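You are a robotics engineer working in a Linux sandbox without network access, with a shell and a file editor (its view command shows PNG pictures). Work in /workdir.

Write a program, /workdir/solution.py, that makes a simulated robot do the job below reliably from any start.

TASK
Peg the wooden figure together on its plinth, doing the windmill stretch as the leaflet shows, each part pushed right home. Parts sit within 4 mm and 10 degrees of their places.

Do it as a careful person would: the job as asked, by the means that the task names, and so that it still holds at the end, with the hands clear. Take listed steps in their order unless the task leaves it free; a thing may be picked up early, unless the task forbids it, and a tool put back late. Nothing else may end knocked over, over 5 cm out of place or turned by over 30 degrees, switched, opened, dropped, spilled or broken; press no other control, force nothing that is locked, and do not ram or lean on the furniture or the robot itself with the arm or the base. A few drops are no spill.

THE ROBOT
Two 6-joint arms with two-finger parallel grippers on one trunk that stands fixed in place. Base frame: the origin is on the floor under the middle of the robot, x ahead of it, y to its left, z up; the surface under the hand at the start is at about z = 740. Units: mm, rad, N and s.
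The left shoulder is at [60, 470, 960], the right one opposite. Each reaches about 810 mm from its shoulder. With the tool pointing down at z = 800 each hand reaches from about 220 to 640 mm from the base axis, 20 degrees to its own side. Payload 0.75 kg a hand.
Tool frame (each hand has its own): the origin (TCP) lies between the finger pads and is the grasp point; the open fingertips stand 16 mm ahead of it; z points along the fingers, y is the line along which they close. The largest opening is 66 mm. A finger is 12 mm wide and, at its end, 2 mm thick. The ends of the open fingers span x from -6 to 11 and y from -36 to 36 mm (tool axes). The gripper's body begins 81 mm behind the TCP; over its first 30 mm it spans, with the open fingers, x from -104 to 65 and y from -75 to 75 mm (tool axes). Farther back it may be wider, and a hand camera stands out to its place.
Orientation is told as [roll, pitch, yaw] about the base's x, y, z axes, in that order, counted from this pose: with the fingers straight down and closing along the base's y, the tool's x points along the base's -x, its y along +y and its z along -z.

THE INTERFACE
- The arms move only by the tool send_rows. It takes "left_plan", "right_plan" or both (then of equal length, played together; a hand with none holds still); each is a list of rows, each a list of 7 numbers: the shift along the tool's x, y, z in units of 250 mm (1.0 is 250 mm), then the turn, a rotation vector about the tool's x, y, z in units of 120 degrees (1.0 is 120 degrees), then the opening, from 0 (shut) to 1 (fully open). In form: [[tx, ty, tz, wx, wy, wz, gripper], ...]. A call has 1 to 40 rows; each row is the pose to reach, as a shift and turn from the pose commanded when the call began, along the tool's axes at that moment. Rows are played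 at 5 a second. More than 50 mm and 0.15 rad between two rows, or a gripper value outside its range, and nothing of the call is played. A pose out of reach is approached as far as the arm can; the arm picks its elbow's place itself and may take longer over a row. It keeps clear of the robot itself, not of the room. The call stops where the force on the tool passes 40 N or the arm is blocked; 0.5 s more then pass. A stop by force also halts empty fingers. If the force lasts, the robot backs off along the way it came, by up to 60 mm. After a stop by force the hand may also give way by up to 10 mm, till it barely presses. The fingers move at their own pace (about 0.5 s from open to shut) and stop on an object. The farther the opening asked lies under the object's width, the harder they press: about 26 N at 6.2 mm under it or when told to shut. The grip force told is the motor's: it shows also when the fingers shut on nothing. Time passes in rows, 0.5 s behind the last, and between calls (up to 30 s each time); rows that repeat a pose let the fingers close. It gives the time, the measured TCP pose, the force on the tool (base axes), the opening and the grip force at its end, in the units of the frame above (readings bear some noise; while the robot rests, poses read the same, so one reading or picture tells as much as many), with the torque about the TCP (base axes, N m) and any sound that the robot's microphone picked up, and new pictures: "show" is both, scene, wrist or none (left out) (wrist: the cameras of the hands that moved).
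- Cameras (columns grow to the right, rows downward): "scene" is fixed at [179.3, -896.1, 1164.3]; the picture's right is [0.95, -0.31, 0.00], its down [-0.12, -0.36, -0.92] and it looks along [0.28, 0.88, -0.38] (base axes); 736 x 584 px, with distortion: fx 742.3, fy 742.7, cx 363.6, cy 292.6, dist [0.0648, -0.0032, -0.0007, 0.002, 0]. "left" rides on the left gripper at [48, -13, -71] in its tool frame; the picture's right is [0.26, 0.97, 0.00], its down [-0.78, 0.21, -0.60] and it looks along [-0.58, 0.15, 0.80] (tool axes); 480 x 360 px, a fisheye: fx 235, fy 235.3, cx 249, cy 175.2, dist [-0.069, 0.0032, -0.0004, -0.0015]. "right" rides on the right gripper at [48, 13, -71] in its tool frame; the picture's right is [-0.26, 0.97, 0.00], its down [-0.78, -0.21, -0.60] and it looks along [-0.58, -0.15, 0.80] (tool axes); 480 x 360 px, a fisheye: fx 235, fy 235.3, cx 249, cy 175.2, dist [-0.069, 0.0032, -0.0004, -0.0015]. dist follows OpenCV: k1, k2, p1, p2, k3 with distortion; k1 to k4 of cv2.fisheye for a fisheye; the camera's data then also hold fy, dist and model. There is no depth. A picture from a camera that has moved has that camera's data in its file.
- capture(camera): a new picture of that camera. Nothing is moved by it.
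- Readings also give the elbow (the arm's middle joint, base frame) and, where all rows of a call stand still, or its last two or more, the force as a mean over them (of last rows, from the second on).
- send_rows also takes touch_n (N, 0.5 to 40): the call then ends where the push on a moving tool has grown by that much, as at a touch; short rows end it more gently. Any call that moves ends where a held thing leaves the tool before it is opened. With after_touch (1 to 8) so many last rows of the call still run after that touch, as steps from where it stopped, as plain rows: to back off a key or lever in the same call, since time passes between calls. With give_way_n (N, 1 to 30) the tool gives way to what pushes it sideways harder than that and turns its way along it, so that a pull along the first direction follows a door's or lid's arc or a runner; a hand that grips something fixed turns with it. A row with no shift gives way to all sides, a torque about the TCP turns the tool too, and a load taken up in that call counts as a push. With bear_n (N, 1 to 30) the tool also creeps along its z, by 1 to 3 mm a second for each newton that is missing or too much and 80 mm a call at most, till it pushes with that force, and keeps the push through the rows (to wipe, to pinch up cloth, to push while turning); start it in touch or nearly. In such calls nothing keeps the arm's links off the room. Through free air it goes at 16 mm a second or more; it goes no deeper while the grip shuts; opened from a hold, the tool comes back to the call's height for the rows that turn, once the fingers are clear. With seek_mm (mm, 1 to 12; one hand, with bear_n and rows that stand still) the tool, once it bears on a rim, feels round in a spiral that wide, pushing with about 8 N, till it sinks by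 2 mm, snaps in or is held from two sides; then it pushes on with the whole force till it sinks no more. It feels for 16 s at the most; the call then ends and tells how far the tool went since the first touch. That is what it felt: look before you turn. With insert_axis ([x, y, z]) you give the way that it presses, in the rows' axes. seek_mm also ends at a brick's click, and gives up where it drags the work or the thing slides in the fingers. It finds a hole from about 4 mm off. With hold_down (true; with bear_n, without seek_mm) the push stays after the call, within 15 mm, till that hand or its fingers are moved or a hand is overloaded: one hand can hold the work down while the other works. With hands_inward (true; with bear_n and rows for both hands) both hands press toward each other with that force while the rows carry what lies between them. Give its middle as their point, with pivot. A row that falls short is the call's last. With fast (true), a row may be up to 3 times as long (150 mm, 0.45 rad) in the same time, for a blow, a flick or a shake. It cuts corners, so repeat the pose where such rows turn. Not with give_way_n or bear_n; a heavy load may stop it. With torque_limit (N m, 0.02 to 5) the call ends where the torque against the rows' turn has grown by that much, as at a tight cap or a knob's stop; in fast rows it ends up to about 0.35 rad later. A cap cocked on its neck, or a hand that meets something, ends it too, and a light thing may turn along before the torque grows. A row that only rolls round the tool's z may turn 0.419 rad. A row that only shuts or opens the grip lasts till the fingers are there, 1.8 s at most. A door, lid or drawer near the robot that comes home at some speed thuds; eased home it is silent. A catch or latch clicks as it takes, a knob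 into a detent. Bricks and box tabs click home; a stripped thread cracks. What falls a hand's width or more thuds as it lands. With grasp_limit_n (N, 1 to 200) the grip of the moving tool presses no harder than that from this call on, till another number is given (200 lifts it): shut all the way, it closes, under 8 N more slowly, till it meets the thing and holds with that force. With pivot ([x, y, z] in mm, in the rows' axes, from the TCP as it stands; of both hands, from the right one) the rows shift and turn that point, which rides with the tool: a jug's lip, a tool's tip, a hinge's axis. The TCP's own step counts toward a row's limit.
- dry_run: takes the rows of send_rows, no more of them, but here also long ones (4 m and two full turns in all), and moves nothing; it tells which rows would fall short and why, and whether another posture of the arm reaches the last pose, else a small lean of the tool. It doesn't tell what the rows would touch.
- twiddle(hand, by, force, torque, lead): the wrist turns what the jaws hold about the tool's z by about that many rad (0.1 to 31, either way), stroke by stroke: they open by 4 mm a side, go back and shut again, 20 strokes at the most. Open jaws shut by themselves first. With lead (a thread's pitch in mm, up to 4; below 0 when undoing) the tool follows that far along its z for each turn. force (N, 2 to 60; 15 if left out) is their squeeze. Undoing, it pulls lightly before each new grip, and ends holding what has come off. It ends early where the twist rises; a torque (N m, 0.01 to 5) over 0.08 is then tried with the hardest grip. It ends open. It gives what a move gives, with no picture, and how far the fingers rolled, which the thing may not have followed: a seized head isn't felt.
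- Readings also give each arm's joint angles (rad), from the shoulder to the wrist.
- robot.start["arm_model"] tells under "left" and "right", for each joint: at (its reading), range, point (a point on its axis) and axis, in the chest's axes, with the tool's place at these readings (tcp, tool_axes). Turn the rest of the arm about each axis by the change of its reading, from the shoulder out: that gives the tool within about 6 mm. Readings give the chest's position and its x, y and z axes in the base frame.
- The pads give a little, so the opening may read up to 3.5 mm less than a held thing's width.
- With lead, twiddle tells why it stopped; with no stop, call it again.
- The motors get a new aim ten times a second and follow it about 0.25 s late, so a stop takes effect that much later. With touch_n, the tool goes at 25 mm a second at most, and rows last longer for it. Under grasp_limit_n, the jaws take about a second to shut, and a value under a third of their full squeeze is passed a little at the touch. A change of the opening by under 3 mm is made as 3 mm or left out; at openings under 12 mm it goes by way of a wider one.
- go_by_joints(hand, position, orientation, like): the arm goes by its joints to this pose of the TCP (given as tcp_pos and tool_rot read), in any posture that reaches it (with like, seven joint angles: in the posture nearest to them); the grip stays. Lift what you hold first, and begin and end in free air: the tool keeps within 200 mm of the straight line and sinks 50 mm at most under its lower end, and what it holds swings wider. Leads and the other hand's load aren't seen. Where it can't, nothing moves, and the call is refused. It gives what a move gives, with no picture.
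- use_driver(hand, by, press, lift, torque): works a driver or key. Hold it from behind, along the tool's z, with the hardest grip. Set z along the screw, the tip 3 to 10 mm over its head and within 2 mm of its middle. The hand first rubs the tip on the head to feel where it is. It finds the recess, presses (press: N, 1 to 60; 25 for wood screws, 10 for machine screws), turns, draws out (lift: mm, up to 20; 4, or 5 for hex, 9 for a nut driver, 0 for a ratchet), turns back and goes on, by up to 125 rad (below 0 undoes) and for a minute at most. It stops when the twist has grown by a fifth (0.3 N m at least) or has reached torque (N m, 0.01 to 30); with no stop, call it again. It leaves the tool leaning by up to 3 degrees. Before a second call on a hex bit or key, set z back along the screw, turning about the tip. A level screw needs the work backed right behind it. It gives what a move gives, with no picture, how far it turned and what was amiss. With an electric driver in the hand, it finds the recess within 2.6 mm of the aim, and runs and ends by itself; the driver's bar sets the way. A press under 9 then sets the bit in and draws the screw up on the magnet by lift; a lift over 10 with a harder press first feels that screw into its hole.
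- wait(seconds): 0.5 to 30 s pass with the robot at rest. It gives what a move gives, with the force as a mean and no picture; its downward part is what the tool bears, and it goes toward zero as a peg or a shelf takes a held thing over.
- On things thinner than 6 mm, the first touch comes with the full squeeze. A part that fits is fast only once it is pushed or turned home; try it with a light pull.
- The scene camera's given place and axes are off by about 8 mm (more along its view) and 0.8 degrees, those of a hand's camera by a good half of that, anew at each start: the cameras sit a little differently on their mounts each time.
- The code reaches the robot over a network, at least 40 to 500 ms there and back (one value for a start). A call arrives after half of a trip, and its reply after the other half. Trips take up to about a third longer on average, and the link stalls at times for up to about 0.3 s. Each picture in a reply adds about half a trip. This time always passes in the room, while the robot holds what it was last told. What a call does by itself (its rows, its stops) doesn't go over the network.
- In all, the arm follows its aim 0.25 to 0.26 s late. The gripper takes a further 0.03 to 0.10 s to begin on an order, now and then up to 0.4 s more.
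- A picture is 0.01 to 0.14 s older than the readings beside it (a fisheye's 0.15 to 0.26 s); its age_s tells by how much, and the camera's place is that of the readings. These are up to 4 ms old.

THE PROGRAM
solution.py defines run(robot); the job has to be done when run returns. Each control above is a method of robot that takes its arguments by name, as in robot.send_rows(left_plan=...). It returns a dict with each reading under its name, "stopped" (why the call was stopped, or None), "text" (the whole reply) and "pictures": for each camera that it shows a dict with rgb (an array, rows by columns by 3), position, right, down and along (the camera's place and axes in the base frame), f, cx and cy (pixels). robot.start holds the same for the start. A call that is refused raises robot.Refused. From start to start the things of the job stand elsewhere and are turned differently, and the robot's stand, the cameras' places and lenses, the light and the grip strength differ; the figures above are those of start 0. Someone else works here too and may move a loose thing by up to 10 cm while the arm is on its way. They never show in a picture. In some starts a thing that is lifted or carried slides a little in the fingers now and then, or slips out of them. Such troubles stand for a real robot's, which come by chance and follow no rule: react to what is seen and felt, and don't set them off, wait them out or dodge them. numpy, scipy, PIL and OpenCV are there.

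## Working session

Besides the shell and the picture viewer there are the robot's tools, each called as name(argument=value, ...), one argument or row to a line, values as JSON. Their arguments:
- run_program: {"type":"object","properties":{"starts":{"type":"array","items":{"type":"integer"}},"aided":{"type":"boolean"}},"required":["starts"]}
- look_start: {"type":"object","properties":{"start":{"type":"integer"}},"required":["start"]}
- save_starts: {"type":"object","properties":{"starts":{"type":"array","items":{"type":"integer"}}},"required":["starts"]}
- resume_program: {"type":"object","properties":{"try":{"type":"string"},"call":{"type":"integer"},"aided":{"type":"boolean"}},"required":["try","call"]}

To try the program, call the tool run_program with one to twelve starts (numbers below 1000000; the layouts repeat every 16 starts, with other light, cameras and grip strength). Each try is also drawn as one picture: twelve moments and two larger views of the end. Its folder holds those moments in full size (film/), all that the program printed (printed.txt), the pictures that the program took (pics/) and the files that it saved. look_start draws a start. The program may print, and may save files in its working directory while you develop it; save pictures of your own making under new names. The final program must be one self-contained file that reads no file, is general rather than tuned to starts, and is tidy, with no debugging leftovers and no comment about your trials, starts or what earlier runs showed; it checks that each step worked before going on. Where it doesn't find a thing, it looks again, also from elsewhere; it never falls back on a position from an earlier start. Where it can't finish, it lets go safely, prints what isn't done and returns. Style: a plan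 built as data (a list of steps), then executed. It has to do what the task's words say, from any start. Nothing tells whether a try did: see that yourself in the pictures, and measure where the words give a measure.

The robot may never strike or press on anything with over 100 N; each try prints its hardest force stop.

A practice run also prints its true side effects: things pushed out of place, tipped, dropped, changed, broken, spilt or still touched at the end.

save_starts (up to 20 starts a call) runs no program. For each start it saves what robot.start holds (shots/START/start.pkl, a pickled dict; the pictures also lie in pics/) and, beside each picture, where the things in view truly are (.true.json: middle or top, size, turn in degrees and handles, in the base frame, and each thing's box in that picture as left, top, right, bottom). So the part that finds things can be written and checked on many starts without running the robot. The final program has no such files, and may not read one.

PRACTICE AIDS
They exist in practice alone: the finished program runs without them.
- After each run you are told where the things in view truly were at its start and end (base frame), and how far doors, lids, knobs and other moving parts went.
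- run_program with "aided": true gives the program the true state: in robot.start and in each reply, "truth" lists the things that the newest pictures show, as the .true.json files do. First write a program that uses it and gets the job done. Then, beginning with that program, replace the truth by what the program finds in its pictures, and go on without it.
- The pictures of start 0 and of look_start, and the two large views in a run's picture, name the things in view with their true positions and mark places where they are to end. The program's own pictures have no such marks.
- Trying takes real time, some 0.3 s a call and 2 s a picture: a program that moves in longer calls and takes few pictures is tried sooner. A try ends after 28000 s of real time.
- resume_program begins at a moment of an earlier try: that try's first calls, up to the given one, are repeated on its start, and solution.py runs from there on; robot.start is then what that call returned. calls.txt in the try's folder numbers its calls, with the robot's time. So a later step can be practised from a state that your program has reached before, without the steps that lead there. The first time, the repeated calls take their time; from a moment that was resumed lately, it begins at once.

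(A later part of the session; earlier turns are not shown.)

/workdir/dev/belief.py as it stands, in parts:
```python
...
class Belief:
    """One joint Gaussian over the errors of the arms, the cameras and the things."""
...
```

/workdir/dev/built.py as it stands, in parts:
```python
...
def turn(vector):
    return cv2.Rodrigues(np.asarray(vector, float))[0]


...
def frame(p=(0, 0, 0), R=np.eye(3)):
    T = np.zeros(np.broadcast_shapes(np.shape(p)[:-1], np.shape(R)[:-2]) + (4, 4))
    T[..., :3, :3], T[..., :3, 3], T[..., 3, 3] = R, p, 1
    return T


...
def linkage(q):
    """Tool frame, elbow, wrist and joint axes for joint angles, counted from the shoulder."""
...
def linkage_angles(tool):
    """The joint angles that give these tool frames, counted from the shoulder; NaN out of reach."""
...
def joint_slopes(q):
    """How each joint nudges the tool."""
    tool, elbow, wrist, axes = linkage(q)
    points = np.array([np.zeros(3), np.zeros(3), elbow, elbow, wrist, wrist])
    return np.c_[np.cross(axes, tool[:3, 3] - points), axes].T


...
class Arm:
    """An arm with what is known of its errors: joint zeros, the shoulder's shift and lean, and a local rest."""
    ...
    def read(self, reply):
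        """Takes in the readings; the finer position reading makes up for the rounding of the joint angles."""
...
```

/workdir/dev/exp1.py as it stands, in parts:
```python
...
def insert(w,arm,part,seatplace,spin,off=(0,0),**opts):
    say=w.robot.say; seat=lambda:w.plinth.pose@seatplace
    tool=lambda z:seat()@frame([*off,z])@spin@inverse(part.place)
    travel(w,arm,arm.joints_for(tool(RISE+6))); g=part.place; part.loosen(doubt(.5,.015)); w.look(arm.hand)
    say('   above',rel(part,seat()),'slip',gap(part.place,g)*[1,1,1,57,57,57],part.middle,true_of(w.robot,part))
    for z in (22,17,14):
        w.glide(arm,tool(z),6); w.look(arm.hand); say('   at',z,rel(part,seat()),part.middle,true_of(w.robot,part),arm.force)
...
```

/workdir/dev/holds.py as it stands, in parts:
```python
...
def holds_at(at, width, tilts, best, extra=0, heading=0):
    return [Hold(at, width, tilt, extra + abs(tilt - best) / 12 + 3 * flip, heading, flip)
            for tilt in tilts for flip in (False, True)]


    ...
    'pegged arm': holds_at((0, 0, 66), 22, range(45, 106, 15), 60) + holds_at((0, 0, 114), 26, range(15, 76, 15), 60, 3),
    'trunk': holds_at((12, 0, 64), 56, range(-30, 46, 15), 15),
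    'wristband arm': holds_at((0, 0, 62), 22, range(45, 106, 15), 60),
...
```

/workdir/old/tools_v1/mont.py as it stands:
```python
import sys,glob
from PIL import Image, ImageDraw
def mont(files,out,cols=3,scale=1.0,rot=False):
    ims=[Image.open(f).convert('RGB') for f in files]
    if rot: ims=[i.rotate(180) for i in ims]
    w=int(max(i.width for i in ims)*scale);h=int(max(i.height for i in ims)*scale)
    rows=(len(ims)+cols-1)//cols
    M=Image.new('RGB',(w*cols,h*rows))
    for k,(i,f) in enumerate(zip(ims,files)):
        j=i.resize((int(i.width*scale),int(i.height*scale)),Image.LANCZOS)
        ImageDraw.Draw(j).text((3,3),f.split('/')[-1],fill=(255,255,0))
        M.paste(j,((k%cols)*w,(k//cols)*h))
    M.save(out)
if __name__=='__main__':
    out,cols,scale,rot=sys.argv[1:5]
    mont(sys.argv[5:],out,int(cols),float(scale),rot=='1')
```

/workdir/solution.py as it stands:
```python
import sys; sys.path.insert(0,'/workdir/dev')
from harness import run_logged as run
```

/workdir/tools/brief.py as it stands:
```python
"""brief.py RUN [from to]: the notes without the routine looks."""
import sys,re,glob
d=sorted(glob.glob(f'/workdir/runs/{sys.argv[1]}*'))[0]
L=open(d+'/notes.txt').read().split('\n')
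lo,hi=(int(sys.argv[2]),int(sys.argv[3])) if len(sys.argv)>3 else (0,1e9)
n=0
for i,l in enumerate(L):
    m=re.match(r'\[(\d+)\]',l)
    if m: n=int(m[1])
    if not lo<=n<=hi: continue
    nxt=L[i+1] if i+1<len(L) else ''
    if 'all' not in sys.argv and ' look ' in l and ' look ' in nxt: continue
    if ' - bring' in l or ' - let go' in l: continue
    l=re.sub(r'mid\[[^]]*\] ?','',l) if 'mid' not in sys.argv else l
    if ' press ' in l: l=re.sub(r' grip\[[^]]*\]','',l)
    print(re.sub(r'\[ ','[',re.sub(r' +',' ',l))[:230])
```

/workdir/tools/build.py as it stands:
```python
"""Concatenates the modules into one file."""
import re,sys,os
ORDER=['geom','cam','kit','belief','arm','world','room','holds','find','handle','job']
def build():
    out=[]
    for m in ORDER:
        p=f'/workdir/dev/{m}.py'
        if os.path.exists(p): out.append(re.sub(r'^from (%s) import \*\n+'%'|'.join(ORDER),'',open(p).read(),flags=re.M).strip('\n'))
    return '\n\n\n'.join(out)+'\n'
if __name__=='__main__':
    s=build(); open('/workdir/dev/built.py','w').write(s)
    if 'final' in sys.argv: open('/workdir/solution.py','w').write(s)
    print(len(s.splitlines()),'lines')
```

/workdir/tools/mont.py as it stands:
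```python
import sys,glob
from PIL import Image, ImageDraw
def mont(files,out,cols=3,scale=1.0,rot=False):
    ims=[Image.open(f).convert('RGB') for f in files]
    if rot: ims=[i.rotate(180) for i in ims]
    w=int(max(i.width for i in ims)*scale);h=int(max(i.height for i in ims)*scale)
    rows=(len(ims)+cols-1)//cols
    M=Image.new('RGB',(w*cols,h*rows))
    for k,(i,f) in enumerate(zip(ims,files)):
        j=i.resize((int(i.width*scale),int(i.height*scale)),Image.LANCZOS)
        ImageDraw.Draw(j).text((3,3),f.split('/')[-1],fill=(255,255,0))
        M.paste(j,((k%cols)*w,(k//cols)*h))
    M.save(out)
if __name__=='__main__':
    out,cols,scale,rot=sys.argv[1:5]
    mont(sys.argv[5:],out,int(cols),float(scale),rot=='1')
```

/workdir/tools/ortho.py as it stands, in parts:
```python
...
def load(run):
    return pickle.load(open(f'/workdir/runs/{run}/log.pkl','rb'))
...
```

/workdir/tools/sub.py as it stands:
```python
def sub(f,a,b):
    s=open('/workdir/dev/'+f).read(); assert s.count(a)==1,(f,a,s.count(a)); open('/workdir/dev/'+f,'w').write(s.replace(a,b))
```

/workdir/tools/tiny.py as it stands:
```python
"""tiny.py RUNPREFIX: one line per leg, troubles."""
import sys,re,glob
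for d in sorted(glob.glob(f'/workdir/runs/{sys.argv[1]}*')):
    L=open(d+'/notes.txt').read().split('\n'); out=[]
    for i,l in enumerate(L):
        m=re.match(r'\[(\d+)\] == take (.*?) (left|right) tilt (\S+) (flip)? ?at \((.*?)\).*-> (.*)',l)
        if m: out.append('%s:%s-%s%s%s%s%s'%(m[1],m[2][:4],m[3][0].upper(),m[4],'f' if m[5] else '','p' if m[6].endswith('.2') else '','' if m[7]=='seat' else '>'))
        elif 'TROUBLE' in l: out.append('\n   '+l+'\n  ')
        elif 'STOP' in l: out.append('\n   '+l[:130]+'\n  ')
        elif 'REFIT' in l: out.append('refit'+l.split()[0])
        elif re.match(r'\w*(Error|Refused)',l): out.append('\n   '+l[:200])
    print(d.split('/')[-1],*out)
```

run_program(
  starts=[18,24],
  aided=true,
)

```text
start 18: the program ran to its end; ended at 605 s after 386 calls; force stops 0; side effects: fig trunk is still touched; picture: runs/016_start18/film.png
truly, at the start (base frame, mm): toy shoe middle [361.0, -4.0, 766.0], turned 36.0 degrees; toy shoe middle [276.0, -243.0, 766.0], turned -169.0 degrees; figure shin middle [503.0, 110.0, 787.0], turned 5.0 degrees; figure shin middle [337.0, -311.0, 787.0], turned 165.0 degrees; figure thigh middle [392.0, 118.0, 789.0], turned 145.0 degrees; figure thigh middle [424.0, -465.0, 789.0], turned -139.0 degrees; hip block middle [549.0, -339.0, 771.0], turned -111.0 degrees; pegged arm middle [550.0, 90.0, 821.0], turned -90.0 degrees; figure trunk middle [498.0, 0.0, 807.0], turned -90.0 degrees; wristband arm middle [560.0, -430.0, 813.0], turned -90.0 degrees; figure head middle [549.0, -166.0, 780.0], turned 129.0 degrees; weighted plinth middle [410.0, -175.0, 763.0], turned -90.0 degrees; figure kit board middle [435.0, -175.0, 778.0], turned -90.0 degrees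; kneading disc middle [320.0, -575.0, 751.0], turned -90.0 degrees; kneading disc middle [438.0, -575.0, 751.0], turned -90.0 degrees; idler gear middle [545.0, -560.0, 750.0], turned -90.0 degrees
truly, at the end (base frame, mm): toy shoe middle [451.0, -208.0, 784.0], turned -90.0 degrees; toy shoe middle [451.0, -142.0, 784.0], turned -90.0 degrees; figure shin middle [466.0, -208.0, 829.0], turned 171.0 degrees; figure shin middle [465.0, -142.0, 829.0], turned -158.0 degrees; figure thigh middle [466.0, -207.0, 897.0], turned -138.0 degrees; figure thigh middle [466.0, -142.0, 897.0], turned -79.0 degrees; hip block middle [466.0, -175.0, 949.0], turned -90.0 degrees; pegged arm middle [365.0, -175.0, 839.0], turned -82.0 degrees; figure trunk middle [499.0, 0.0, 807.0], turned -90.0 degrees; wristband arm middle [560.0, -430.0, 813.0], turned -90.0 degrees; figure head middle [549.0, -166.0, 780.0], turned 129.0 degrees; figure kit board middle [435.0, -175.0, 778.0], turned -90.0 degrees; weighted plinth middle [410.0, -175.0, 763.0], turned -90.0 degrees; figure leaflet middle [767.0, -112.0, 873.0], turned -78.0 degrees
trunk: the fingers missed the trunk
trunk: the fingers missed the trunk
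trunk: the fingers missed the trunk
trunk: the fingers missed the trunk
trunk: the fingers missed the trunk
FAILED

start 24: the program ran to its end; ended at 626 s after 366 calls; force stops 0; side effects: fig trunk is still touched; picture: runs/016_start24/film.png
truly, at the start (base frame, mm): toy shoe middle [442.0, -335.0, 766.0], turned 42.0 degrees; toy shoe middle [328.0, -414.0, 766.0], turned 110.0 degrees; figure shin middle [353.0, 108.0, 787.0], turned -47.0 degrees; figure shin middle [361.0, -343.0, 787.0], turned -69.0 degrees; figure thigh middle [462.0, 113.0, 789.0], turned -156.0 degrees; figure thigh middle [425.0, -412.0, 789.0], turned 147.0 degrees; hip block middle [615.0, -322.0, 771.0], turned -84.0 degrees; pegged arm middle [600.0, 90.0, 821.0], turned -90.0 degrees; figure trunk middle [548.0, 0.0, 807.0], turned -90.0 degrees; wristband arm middle [610.0, -430.0, 813.0], turned -90.0 degrees; figure head middle [524.0, -298.0, 780.0], turned -74.0 degrees; weighted plinth middle [460.0, -175.0, 763.0], turned -90.0 degrees; figure kit board middle [485.0, -175.0, 778.0], turned -90.0 degrees; kneading disc middle [370.0, -575.0, 751.0], turned -90.0 degrees; kneading disc middle [488.0, -575.0, 751.0], turned -90.0 degrees; idler gear middle [595.0, -560.0, 750.0], turned -90.0 degrees
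truly, at the end (base frame, mm): toy shoe middle [501.0, -142.0, 784.0], turned -90.0 degrees; toy shoe middle [502.0, -208.0, 784.0], turned -90.0 degrees; figure shin middle [516.0, -207.0, 829.0], turned -26.0 degrees; figure shin middle [516.0, -142.0, 829.0], turned 119.0 degrees; figure thigh middle [516.0, -207.0, 897.0], turned -95.0 degrees; figure thigh middle [515.0, -141.0, 897.0], turned 12.0 degrees; hip block middle [516.0, -174.0, 949.0], turned 90.0 degrees; pegged arm middle [415.0, -175.0, 839.0], turned -167.0 degrees; figure trunk middle [549.0, 0.0, 808.0], turned -89.0 degrees; wristband arm middle [610.0, -430.0, 813.0], turned -90.0 degrees; figure head middle [524.0, -298.0, 780.0], turned -74.0 degrees; figure kit board middle [485.0, -175.0, 778.0], turned -90.0 degrees; weighted plinth middle [460.0, -175.0, 763.0], turned -90.0 degrees; figure leaflet middle [790.0, -82.0, 873.0], turned -94.0 degrees; kneading disc middle [370.0, -575.0, 751.0], turned -90.0 degrees; massage knob middle [341.0, -670.0, 753.0], turned 90.0 degrees
trunk: the fingers missed the trunk
trunk: the fingers missed the trunk
trunk: the fingers missed the trunk
trunk: the fingers missed the trunk
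trunk: the fingers missed the trunk
FAILED
```

```bash
cd /workdir; python3 tools/tiny.py 016; python3 - <<'E'
import pickle
for r in ('016_start18','016_start24'):
    L=pickle.load(open(f'runs/{r}/log.pkl','rb'))
    for i,(n,k,x) in enumerate(L):
        if n=='send_rows' and i>270:
            h='left' if 'left_plan' in k else 'right'
            if k[h+'_plan'][0][6]==0 and len(k[h+'_plan'])<=2: print(i,h,x[h+'_gripper_width'],x[h+'_grip_force'],[(t['centre'],t['yaw'],t['tilt']) for t in x['truth'] if 'trunk' in t['name']])
E
ls runs/016_start24/*.pkl; python3 tools/brief.py 016_start24 290 312 all mid
```

```text
016_start18 19:shoe-R0 55:shoe-R0 96:shin-R45 128:shin-L30> 157:shin-R45 189:thig-R45 220:thig-R45 248:hip -R0 280:pegg-L45 315:trun-R30 
   [324] TROUBLE the fingers missed the trunk
   330:trun-R45 
   [340] TROUBLE the fingers missed the trunk
   346:trun-R30f 
   [355] TROUBLE the fingers missed the trunk
   362:trun-R45f 
   [371] TROUBLE the fingers missed the trunk
   378:trun-R30 
   [386] TROUBLE the fingers missed the trunk
  
016_start24 21:shoe-R0 50:shoe-R0f 89:shin-R45 119:shin-R45 147:thig-R45 181:thig-R45 225:hip -R10 258:pegg-L60 293:trun-R45 
   [304] TROUBLE the fingers missed the trunk
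   310:trun-R45f 
   [319] TROUBLE the fingers missed the trunk
   326:trun-R45 
   [336] TROUBLE the fingers missed the trunk
   342:trun-R45f 
   [351] TROUBLE the fingers missed the trunk
   358:trun-L45> 
   [366] TROUBLE the fingers missed the trunk
  
288 left 20.9 32.9 [([498.0, 0.0, 807.0], -90.0, 0)]
289 left 20.9 33.0 [([498.0, 0.0, 807.0], -90.0, 0)]
298 left 20.9 33.0 [([498.0, 0.0, 807.0], -90.0, 0)]
300 left 20.9 32.8 [([498.0, 0.0, 807.0], -90.0, 0)]
302 left 20.9 33.0 [([498.0, 0.0, 807.0], -90.0, 0)]
304 left 20.9 33.3 [([498.0, 0.0, 807.0], -90.0, 0)]
323 right 61.2 32.8 [([499.0, 0.0, 807.0], -90.0, 0)]
324 right 61.2 32.9 [([499.0, 0.0, 807.0], -90.0, 0)]
339 right 60.8 33.0 [([498.0, -1.0, 808.0], -90.0, 0)]
340 right 60.8 33.0 [([498.0, -1.0, 808.0], -90.0, 0)]
354 right 61.9 33.0 [([499.0, 0.0, 807.0], -90.0, 0)]
355 right 61.9 33.1 [([499.0, 0.0, 807.0], -90.0, 0)]
370 right 62.3 32.7 [([499.0, 0.0, 807.0], -90.0, 0)]
371 right 62.3 32.8 [([499.0, 0.0, 807.0], -90.0, 0)]
385 right 61.2 33.2 [([499.0, 0.0, 807.0], -90.0, 0)]
386 right 61.2 32.7 [([499.0, 0.0, 807.0], -90.0, 0)]
272 left 23.7 30.9 [([548.0, 0.0, 807.0], -90.0, 0)]
273 left 23.7 31.4 [([548.0, 0.0, 807.0], -90.0, 0)]
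282 left 23.7 31.2 [([548.0, 0.0, 807.0], -90.0, 0)]
303 right 61.2 31.3 [([549.0, 1.0, 808.0], -90.0, 0)]
304 right 61.2 31.0 [([548.0, 0.0, 808.0], -90.0, 0)]
318 right 62.1 31.0 [([549.0, 0.0, 808.0], -90.0, 0)]
319 right 62.1 31.1 [([549.0, 0.0, 807.0], -90.0, 0)]
335 right 61.2 30.8 [([549.0, 0.0, 807.0], -89.0, 0)]
336 right 61.2 31.0 [([549.0, 0.0, 807.0], -89.0, 0)]
350 right 61.8 30.8 [([549.0, 0.0, 807.0], -89.0, 0)]
351 right 61.8 31.1 [([549.0, 0.0, 807.0], -89.0, 0)]
365 left 60.9 31.3 [([549.0, 0.0, 808.0], -89.0, 0)]
366 left 60.9 31.4 [([549.0, 0.0, 808.0], -89.0, 0)]
runs/016_start24/ck_020.pkl
runs/016_start24/ck_049.pkl
runs/016_start24/ck_088.pkl
runs/016_start24/ck_118.pkl
runs/016_start24/ck_146.pkl
runs/016_start24/ck_180.pkl
runs/016_start24/ck_224.pkl
runs/016_start24/ck_257.pkl
runs/016_start24/ck_292.pkl
runs/016_start24/ck_309.pkl
runs/016_start24/ck_325.pkl
runs/016_start24/ck_341.pkl
runs/016_start24/ck_357.pkl
runs/016_start24/log.pkl
runs/016_start24/views.pkl
[290] plinth [0.3 0.8 0.3 -0. 0. 0. ] true [460 -175 763] yaw0 tilt0 foot749
[292] look 80/82 52/55 pegged arm mid[418.4 -173.4 838.9] rel[-0.4 0.3 -0.2 -0.2 -0.2 0. ] true [415 -175 839] yaw-77 tilt0 foot767 
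[293] look 
[293] == take trunk right tilt 45 at (12, 0, 64) t=478 -> seat
[296] look 115/217 trunk mid[552.3 2. 807.5] tilt0.4 true [548 0 807] yaw0 tilt0 foot749 
[298] look 99/208 trunk mid[552.3 2.1 807.5] tilt0.5 true [548 0 807] yaw0 tilt0 foot749 
[300] look 98/211 trunk mid[552.5 2.1 807.4] tilt0.4 true [548 0 807] yaw0 tilt0 foot749 BAD plinth:17/97
[300] look 97/210 trunk mid[552.4 2.1 807.5] tilt0.5 true [548 0 807] yaw0 tilt0 foot749 
[300] look 98/211 trunk mid[552.5 2.1 807.4] tilt0.4 true [548 0 807] yaw0 tilt0 foot749 BAD plinth:17/97
[300] RECONSIDER plinth [0. -0. 0.] 0.18 97
[302] look 89/202 trunk mid[552.5 2.1 807.3] tilt0.4 true [548 0 807] yaw0 tilt0 foot749 BAD plinth:26/98
[302] look 89/205 trunk mid[552.6 2.1 807.4] tilt0.4 true [548 0 807] yaw0 tilt0 foot749 BAD shoe:7/34
[302] look 89/202 trunk mid[552.5 2.1 807.3] tilt0.4 true [548 0 807] yaw0 tilt0 foot749 BAD plinth:26/98
[302] RECONSIDER plinth [-0. -0. -0.] 0.27 98
[304] TROUBLE the fingers missed the trunk
[308] look 119/221 31/39 trunk mid[552.6 2.1 807.3] tilt0.4 true [548 0 807] yaw0 tilt0 foot749 BAD plinth:32/114
[310] look 
[310] == take trunk right tilt 45 flip at (12, 0, 64) t=512 -> seat
```

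```bash
cd /workdir; python3 - <<'E'
import sys; sys.path.insert(0,'tools')
from sub import sub
sub('holds.py',"holds_at((12, 0, 64), 56,","holds_at((12, 0, 64), 61,")
E
python3 tools/build.py; echo /workdir/runs/016_start18/ck_314.pkl > dev/resume.txt; ls runs/016_start18/*.pkl | tr '\n' ' '
```

```text
1820 lines
runs/016_start18/ck_018.pkl runs/016_start18/ck_054.pkl runs/016_start18/ck_095.pkl runs/016_start18/ck_127.pkl runs/016_start18/ck_156.pkl runs/016_start18/ck_188.pkl runs/016_start18/ck_219.pkl runs/016_start18/ck_247.pkl runs/016_start18/ck_279.pkl runs/016_start18/ck_314.pkl runs/016_start18/ck_329.pkl runs/016_start18/ck_345.pkl runs/016_start18/ck_361.pkl runs/016_start18/ck_377.pkl runs/016_start18/log.pkl runs/016_start18/views.pkl 
```

resume_program(
  try="016_start18",
  call=314,
  aided=true,
)

```text
start 18: the program ran to its end; ended at 536 s after 45 calls; force stops 0; side effects: fig trunk is still touched; picture: runs/017_start18/film.png
truly, at the start (base frame, mm): toy shoe middle [361.0, -4.0, 766.0], turned 36.0 degrees; toy shoe middle [276.0, -243.0, 766.0], turned -169.0 degrees; figure shin middle [503.0, 110.0, 787.0], turned 5.0 degrees; figure shin middle [337.0, -311.0, 787.0], turned 165.0 degrees; figure thigh middle [392.0, 118.0, 789.0], turned 145.0 degrees; figure thigh middle [424.0, -465.0, 789.0], turned -139.0 degrees; hip block middle [549.0, -339.0, 771.0], turned -111.0 degrees; pegged arm middle [550.0, 90.0, 821.0], turned -90.0 degrees; figure trunk middle [498.0, 0.0, 807.0], turned -90.0 degrees; wristband arm middle [560.0, -430.0, 813.0], turned -90.0 degrees; figure head middle [549.0, -166.0, 780.0], turned 129.0 degrees; weighted plinth middle [410.0, -175.0, 763.0], turned -90.0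 degrees; figure kit board middle [435.0, -175.0, 778.0], turned -90.0 degrees; kneading disc middle [320.0, -575.0, 751.0], turned -90.0 degrees; kneading disc middle [438.0, -575.0, 751.0], turned -90.0 degrees; idler gear middle [545.0, -560.0, 750.0], turned -90.0 degrees
truly, at the end (base frame, mm): toy shoe middle [449.0, -210.0, 784.0], turned -90.0 degrees; toy shoe middle [448.0, -144.0, 784.0], turned -89.0 degrees; figure shin middle [463.0, -210.0, 829.0], turned 171.0 degrees; figure shin middle [462.0, -144.0, 829.0], turned -157.0 degrees; figure thigh middle [463.0, -210.0, 897.0], turned -137.0 degrees; figure thigh middle [463.0, -144.0, 897.0], turned -79.0 degrees; hip block middle [463.0, -177.0, 949.0], turned -89.0 degrees; pegged arm middle [362.0, -178.0, 839.0], turned -82.0 degrees; figure trunk middle [340.0, -363.0, 826.0], turned -111.0 degrees; wristband arm middle [559.0, -431.0, 813.0], turned -90.0 degrees; figure head middle [546.0, -167.0, 780.0], turned 129.0 degrees; kneading disc middle [320.0, -575.0, 751.0], turned -90.0 degrees; weighted plinth middle [407.0, -177.0, 763.0], turned -90.0 degrees; kneading disc middle [438.0, -575.0, 751.0], turned -90.0 degrees; figure kit board middle [432.0, -177.0, 778.0], turned -90.0 degrees; idler gear middle [545.0, -560.0, 750.0], turned -90.0 degrees
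trunk: the right arm was stopped on its way
trunk: the trunk is not where it should be
FAILED
```

```bash
cd /workdir; python3 tools/brief.py 017 0 999 all mid | cut -c1-210; ls runs/017_start18/ov | tr '\n' ' '
```

```text
[315] look 
[315] == take trunk right tilt 30 at (12, 0, 64) t=0 -> seat
[318] look 103/221 trunk mid[506.1 -1.8 807.4] tilt0.1 true [498 0 807] yaw0 tilt0 foot749 
[320] look 95/213 trunk mid[506.1 -1.6 807.5] tilt0.1 true [498 0 807] yaw0 tilt0 foot749 
[322] look 96/205 trunk mid[506.1 -1.5 807.5] tilt0.1 true [498 0 807] yaw0 tilt0 foot749 
[324] look 94/193 trunk mid[506.1 -1.5 807.5] tilt0.1 true [498 0 807] yaw0 tilt0 foot749 
[327] look 102/196 trunk mid[506.9 -0.4 807.6] grip[0.4 1.7 -0.4 -1.1 0.4 0.1] true [499 0 808] yaw0 tilt0 foot749 
[329] look 106/206 trunk mid[501.9 -2.2 809.4] grip[-0.4 2. 1.5 -1.8 -0.9 -0.1] true [494 -2 810] yaw0 tilt0 foot752 BAD plinth:4/115
[329] look 105/206 trunk mid[501.8 -2.4 809.6] grip[-0.4 2. 1.5 -1.8 -0.9 -0.1] true [494 -2 810] yaw0 tilt0 foot752 
[329] RECONSIDER plinth [-3.1 -1.4 0.2] 0.65 115
[329] holds 60.8 grip [32.6]
[330] STOP stopped in row 5 (right hand): the arm was blocked; the commanded pose is now the measured one
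[330] TEXT ['stops so far: 1', 'stopped in row 5 (right hand): the arm was blocked; the commanded pose is now the measured one']
[330] TROUBLE the right arm was stopped on its way
[331] TEXT ['stops so far: 1']
[333] look 105/196 49/82 trunk mid[449.3 -339.2 818.9] rel[-21.6 -0.1 28.9 4.2 -0.4 -0.7] grip[2.1 1.4 -2.2 -1.1 2.7 0.3] true [441 -338 820] yaw19 tilt34 foot724 BAD board:179/627
[334] TEXT ['stops so far: 1']
[335] look 104/196 trunk mid[452.6 -336.4 799.8] rel[-4.6 -0. 11. -0.1 0.3 0.5] grip[2.1 1.5 -2.3 -1.2 2.9 0.4] true [444 -335 801] yaw21 tilt29 foot708 
[336] TEXT ['stops so far: 1']
[338] look 102/195 49/80 trunk mid[451.1 -338.1 796.2] rel[-4.4 0. 7. 0. -0.1 -0.4] grip[2.2 1.4 -2.4 -1.1 3. 0.4] true [443 -336 797] yaw20 tilt29 foot704 
[339] TEXT ['stops so far: 1']
[339] press [-2.4 -0.4 4.4] open 60.8 trunk mid[450.2 -336.6 788. ] rel[-1.1 1.3 -0.1 0.3 -0. 0.2]
[340] TEXT ['stops so far: 1']
[340] press [-2.4 0. 6.9] open 60.8 trunk mid[450.3 -336.6 788. ] rel[-0.9 1.2 -0.2 0.2 -0. 0.3]
[341] TEXT ['stops so far: 1']
[342] TEXT ['stops so far: 1']
[342] plinth [-2.3 -1.9 0.3 -0. -0. 0.6] true [407 -177 763] yaw0 tilt0 foot749
[343] look 116/239 trunk mid[450.4 -336.6 788.2] rel[-0.7 1.2 0. 0.1 -0.3 0.6] true [442 -335 789] yaw20 tilt29 foot696 
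[344] TEXT ['stops so far: 1']
[345] look 
[345] == take trunk right tilt 15 at (12, 0, 64) t=513 -> seat
[346] TEXT ['stops so far: 1']
[347] look 108/228 trunk mid[450.1 -336.9 788.1] tilt29.2 true [442 -335 789] yaw20 tilt29 foot696 
[348] TEXT ['stops so far: 1']
[349] look 110/253 trunk mid[450.1 -337. 787.9] tilt29.3 true [442 -335 789] yaw20 tilt29 foot696 
[350] TEXT ['stops so far: 1']
[351] look 132/233 trunk mid[450.1 -337. 788.1] tilt29.2 true [442 -335 789] yaw20 tilt29 foot696 
[352] TEXT ['stops so far: 1']
[353] TEXT ['stops so far: 1']
[354] look 128/228 trunk mid[450.1 -336.8 788.6] grip[-0.9 1. -2.1 -0.3 -0.5 0.5] true [442 -335 789] yaw20 tilt29 foot697 
[355] TEXT ['stops so far: 1']
[356] look 49/233 trunk mid[448.4 -337.8 819.3] grip[0.1 0.1 -2.1 1.5 -1.2 1.8] true [439 -336 812] yaw20 tilt49 foot710 
[356] REFIT
[356] look 28/207 trunk mid[436.3 -349.7 809.9] grip[-14.3 -38.1 22. 23.9 -26.3 -11.2] true [439 -336 812] yaw20 tilt49 foot710 
[356] TROUBLE the trunk is not where it should be
[357] TEXT ['stops so far: 1']
[359] look 23/212 2/119 trunk mid[353.5 -371.9 826.4] rel[-18.2 3.9 36.1 1.7 2.3 0.4] grip[-16.3 -37. 23.5 26.7 -24.6 -11.4] true [340 -363 826] yaw-21 tilt133 foot717 
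[359] REFIT
[359] look 34/216 2/141 trunk mid[349.6 -368.9 818.2] rel[-24.7 -1. 34. 10.1 20.7 -15.1] grip[-11. -43.6 24.1 47.5 -22.7 3.6] true [340 -363 826] yaw-21 tilt133 foot717 
[359] TROUBLE the trunk is not where it should be
[359] Traceback (most recent call last):
 File "/workdir/dev/built.py", line 1805, in work
 self.advance(step)
 ~~~~~~~~~~~~^^^^^^
 File "/workdir/dev/harness.py", line 51, in new
 r=old(*a,**k)
 File "/workdir/dev/built.py", line 1769, in advance
 take(world, leg)
 ~~~~^^^^^^^^^^^^
 File "/workdir/dev/harness.py", line 51, in new
 r=old(*a,**k)
 File "/workdir/dev/built.py", line 1572, in take
 watch(world, part, arm.hand)
 ~~~~~^^^^^^^^^^^^^^^^^^^^^^^
 File "/workdir/dev/built.py", line 1530, in watch
 raise Trouble(f'the {part.kind} is not where it should be')
built.Trouble: the trunk is not where it should be

During handling of the above exception, another exception occurred:

Traceback (most recent call last):
 File "/workdir/dev/harness.py", line 113, in run_logged
 else: job.work()
 ~~~~~~~~^^
 File "/workdir/dev/built.py", line 1811, in work
 self.recover()
 ~~~~~~~~~~~~^^
 File "/workdir/dev/built.py", line 1790, in recover
 set_down(world, arm, rests[i])
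 ~~~~~~~~^^^^^^^^^^^^^^^^^^^^^^
 File "/workdir/dev/built.py", line 1632, in set_down
 tool = bring_over(world, arm, lambda: world.board.pose @ place, UP)
 File "/workdir/dev/harness.py", line 51, in new
 r=old(*a,**k)
 File "/workdir/dev/built.py", line 1587, in bring_over
 watch(world, part, arm.hand, 'scene')
 ~~~~~^^^^^^^^^^^^^^^^^^^^^^^^^^^^^^^^
 File "/workdir/dev/built.py", line 1530, in watch
 raise Trouble(f'the {part.kind} is not where it should be')
built.Trouble: the trunk is not where it should be


315_0.jpg 318_0.jpg 320_0.jpg 322_0.jpg 324_0.jpg 327_0.jpg 329_0.jpg 333_0.jpg 333_1.jpg 335_0.jpg 338_0.jpg 338_1.jpg 343_0.jpg 345_0.jpg 347_0.jpg 349_0.jpg 351_0.jpg 354_0.jpg 356_0.jpg 359_0.jpg 359_1.jpg 
```

View /workdir/runs/017_start18/film.png

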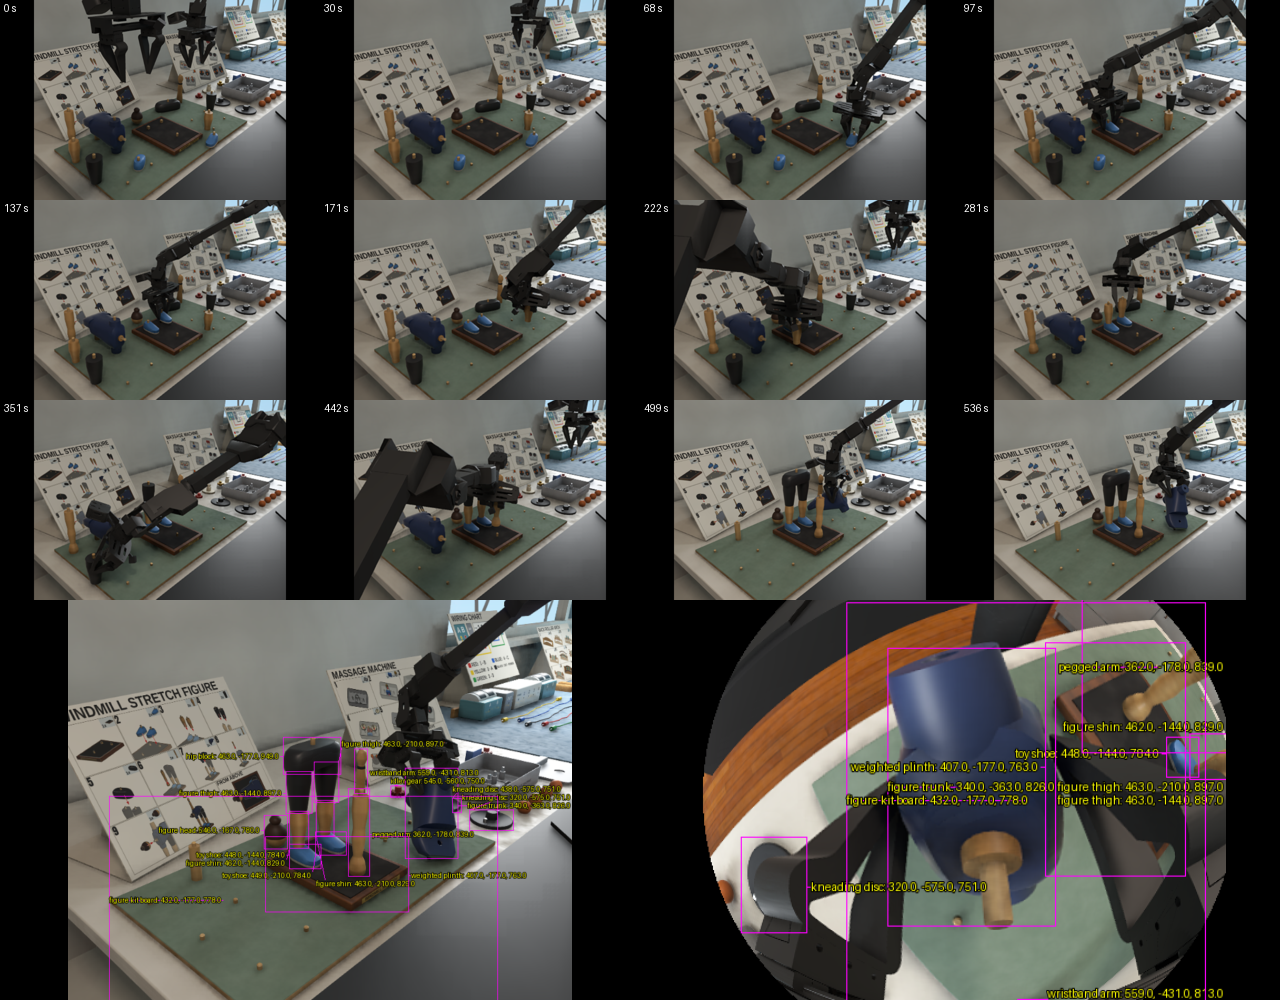

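```bash
cd /workdir; python3 - <<'E'
import pickle
L=pickle.load(open(f'runs/017_start18/log.pkl','rb'))
for i,(n,k,x) in enumerate(L):
    if n=='send_rows' and i>316:
        h='right'
        print(i,len(k.get(h+'_plan',[])),x[h+'_tcp_pos'],x[h+'_wrist_force'],x[h+'_torque'],x[h+'_gripper_width'],x[h+'_joint angles'] if 325<i<332 else '')
E
python3 tools/mont.py /tmp/m.jpg 3 0.55 0 runs/017_start18/ov/{327,329,335,351,354,356}_0.jpg
```

```text
317 27 [450.9, -16.7, 838.9] [1.8, 1.9, 1.3] [-0.08, 0.07, -0.07] 65.9 
319 5 [467.6, -10.6, 833.0] [-4.2, -4.9, 0.4] [-0.01, 0.0, 0.01] 65.9 
321 4 [479.7, -13.2, 815.1] [-3.8, -4.4, 0.2] [-0.07, 0.05, -0.05] 65.9 
323 2 [479.4, -13.1, 814.2] [-3.7, -5.5, 0.3] [0.11, -0.04, 0.01] 65.9 
325 2 [479.8, -12.7, 814.2] [-3.2, -4.4, -0.3] [0.14, -0.07, 0.1] 60.8 
326 2 [479.7, -12.7, 814.2] [-2.3, -4.1, 1.1] [0.07, -0.02, 0.03] 60.8 [0.962, 0.976, 0.0, 0.895, -0.492, 1.066, 1.161]
328 9 [474.2, -14.2, 817.3] [7.8, 9.5, -11.9] [0.46, -0.06, 0.04] 60.8 [0.963, 0.972, 0.0, 0.883, -0.463, 1.105, 1.14]
330 22 [463.3, -14.7, 844.1] [1.0, 1.8, -2.6] [-0.06, 0.08, -0.01] 60.8 [0.979, 0.972, 0.0, 0.784, -0.435, 1.269, 1.061]
331 34 [424.0, -347.2, 844.1] [1.6, 1.3, -2.2] [-0.01, 0.13, -0.03] 60.8 [0.325, 0.337, 0.0, 1.878, 0.0, 0.983, -0.009]
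334 7 [425.6, -346.1, 822.9] [1.1, 0.5, -2.4] [-0.02, 0.16, -0.04] 60.8 
336 2 [424.0, -347.3, 819.3] [1.3, 0.0, -2.1] [-0.02, 0.17, 0.0] 60.8 
339 8 [423.4, -346.1, 811.2] [-1.4, -0.2, 3.5] [-0.02, 0.05, -0.01] 60.8 
340 2 [423.4, -346.1, 811.2] [-1.1, 0.0, 4.8] [-0.03, 0.08, 0.03] 60.8 
341 2 [423.3, -345.8, 811.1] [-1.8, -0.6, 0.5] [-0.01, -0.09, 0.02] 65.9 
342 7 [421.0, -344.5, 864.0] [-1.1, -0.4, -1.8] [0.0, -0.09, 0.01] 65.9 
344 13 [282.6, -462.5, 1039.1] [2.5, -0.5, 1.7] [-0.03, -0.09, 0.03] 65.9 
346 14 [435.6, -345.2, 856.2] [0.7, -0.9, 0.9] [-0.02, 0.08, -0.02] 65.9 
348 4 [431.6, -341.8, 833.8] [1.4, -1.0, 1.8] [-0.05, 0.06, 0.04] 65.9 
350 4 [425.2, -345.2, 812.3] [0.8, 0.5, -0.1] [0.03, 0.04, 0.0] 65.9 
352 2 [424.8, -344.9, 811.8] [2.6, 0.4, 6.3] [-0.06, 0.04, 0.02] 60.1 
353 2 [424.4, -344.9, 811.5] [1.7, 1.0, 6.8] [-0.05, 0.02, -0.03] 60.1 
355 9 [423.9, -344.6, 841.1] [-0.1, -1.4, -5.2] [0.02, -0.02, -0.01] 59.8 
357 28 [359.7, -377.5, 866.4] [4.3, -1.5, 4.6] [-0.07, 0.13, 0.09] 59.4 
```

View /tmp/m.jpg

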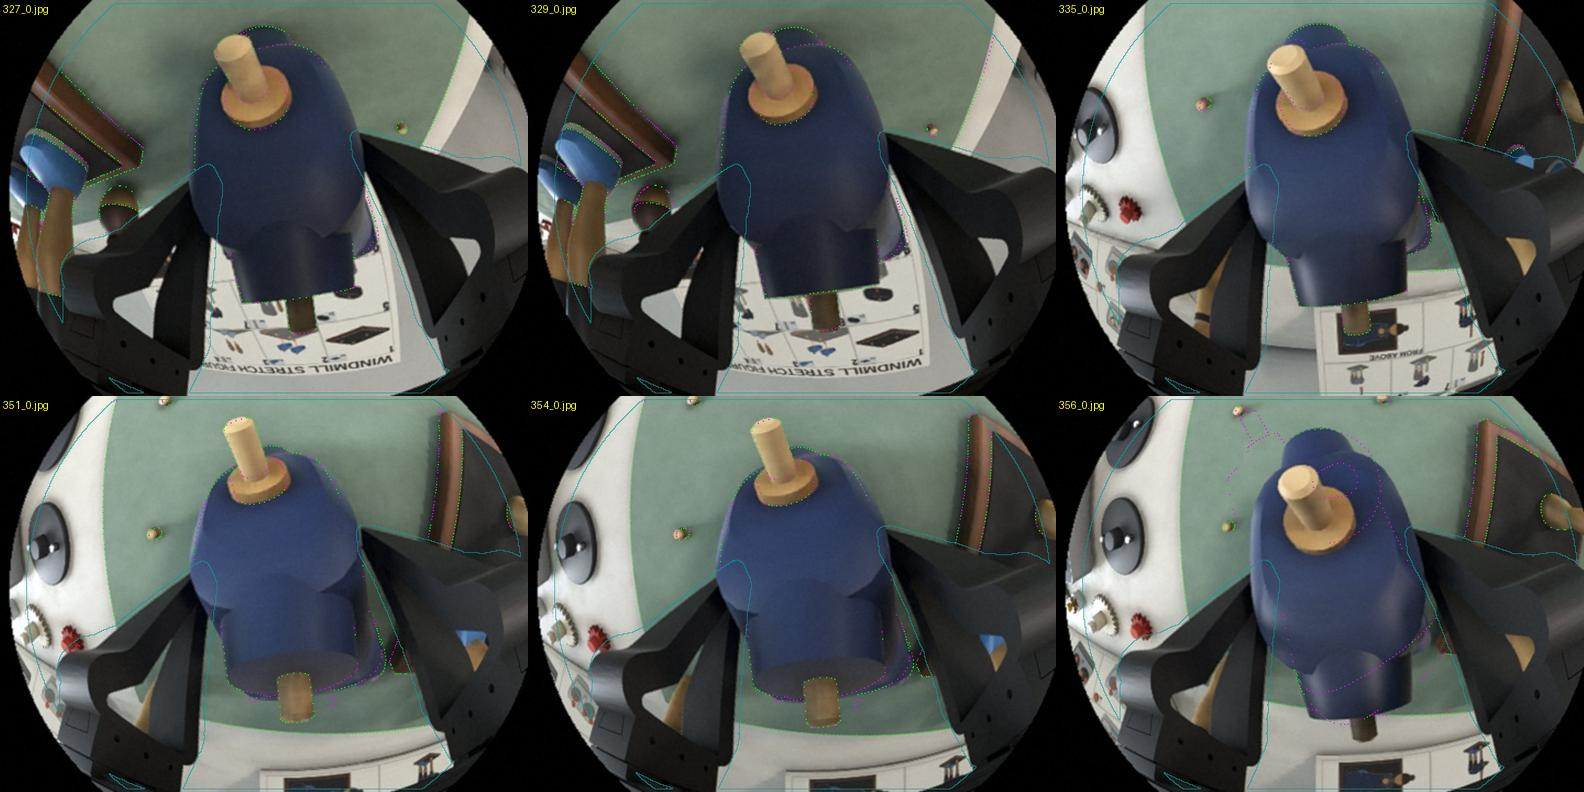

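```bash
cd /workdir; python3 - <<'E'
import sys; sys.path[:0]=['dev','tools']
from harness import *
np.set_printoptions(precision=3)
L=pickle.load(open(f'runs/017_start18/log.pkl','rb'))
L0=pickle.load(open(f'runs/016_start18/log.pkl','rb'))
LL=L0[:315]+L[315:]
b=Belief(); arm=Arm(b,'right',dict(L0[0][2])); T=linkage(arm.q)[0]
for i,(n,k,x) in enumerate(LL[:331]):
    if n=='send_rows' and 'right_plan' in k:
        r=k['right_plan'][-1]; T=T@frame(np.array(r[:3])*250,turn(np.array(r[3:6])*np.radians(120))); arm.read(x)
        if i>316 or i in (30,31,100,200): print(i,'cmd',linkage_angles(T),'cmd-meas',linkage_angles(T)-arm.q, (T[:3,3]-linkage(arm.q)[0][:3,3]).round(1), 'tau',(joint_slopes(arm.q).T@np.r_[x['right_wrist_force'],np.array(x['right_torque'])*1000]/1000).round(2))
print(L[328][2]['text'][:300]); print(L[328][2]['time']-L[326][2]['time'])
E
```

```text
31 cmd [ 0.66   0.767  1.233 -0.005  1.199  0.681] cmd-meas [-0.003  0.007  0.012  0.003 -0.005  0.004] [-2.5 -3.  -6.9] tau [-0.41 -1.07 -0.74 -0.21 -0.08 -0.04]
200 cmd [ 0.311  0.566  1.707 -0.592  1.461  2.474] cmd-meas [-0.001 -0.026 -0.002 -0.006  0.002  0.008] [ 4.  -0.2 10. ] tau [ 0.34  1.09  0.42  0.41 -0.46  0.01]
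317 cmd [ 0.997  0.881  1.007 -0.479  1.099  1.181] cmd-meas [-0.003  0.005  0.005  0.01  -0.006 -0.001] [-0.6 -1.2 -5.4] tau [-0.14 -0.98 -1.   -0.21 -0.38  0.02]
319 cmd [ 0.974  0.923  0.931 -0.465  1.078  1.167] cmd-meas [-0.002 -0.001  0.004  0.004 -0.012  0.003] [ 0.5  1.1 -0.8] tau [-0.06  0.58  1.54  0.22  1.2  -0.01]
321 cmd [ 0.959  0.972  0.904 -0.485  1.051  1.18 ] cmd-meas [ 0.002  0.002  0.002 -0.007 -0.01   0.007] [ 0.4  1.3 -1.2] tau [-0.16  0.8   1.56  0.23  1.18  0.01]
323 cmd [ 0.966  0.975  0.901 -0.487  1.059  1.162] cmd-meas [ 0.006 -0.     0.007 -0.002 -0.009  0.003] [-2.5  2.5 -1.4] tau [-0.6   0.67  1.54  0.14  1.16  0.04]
325 cmd [ 0.966  0.975  0.901 -0.487  1.059  1.162] cmd-meas [ 0.004 -0.001  0.005  0.005 -0.006  0.001] [-2.8  2.1 -1.4] tau [-0.28  0.82  1.38  0.17  0.86 -0.02]
326 cmd [ 0.966  0.975  0.901 -0.487  1.059  1.162] cmd-meas [ 0.004 -0.001  0.006  0.005 -0.007  0.001] [-2.7  2.1 -1.4] tau [-0.64 -0.06  0.8  -0.03  0.81  0.01]
328 cmd [ 0.965  0.894  0.878 -0.46   1.118  1.124] cmd-meas [ 0.002 -0.078 -0.005  0.003  0.013 -0.016] [ 3.8  7.2 48.9] tau [ 0.42  5.1   0.29  0.67 -2.43  0.17]
330 cmd [ 0.907  0.039  1.734 -0.452  1.142  1.068] cmd-meas [-0.072 -0.933  0.95  -0.017 -0.127  0.007] [ -85.6 -178.6  176.5] tau [ 0.26  1.42  0.45  0.24 -0.28 -0.02]
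time: 486.9
left_tcp_pos: [282.8, 477.6, 1034.8]
left_tool_rot: [-0.002, 0.003, -0.066]
left_wrist_force: [2.0, -0.1, -1.0]
left_torque: [-0.07, -0.02, -0.01]
left_gripper_width: 36.7
left_grip_force: 0.1
left_joint angles: [-0.035, -0.445, 0.0, 2.089, 0.0, 1.503, -0.103]
left_elbow: [-15.1, 467.0, 
2.7999999999999545
```

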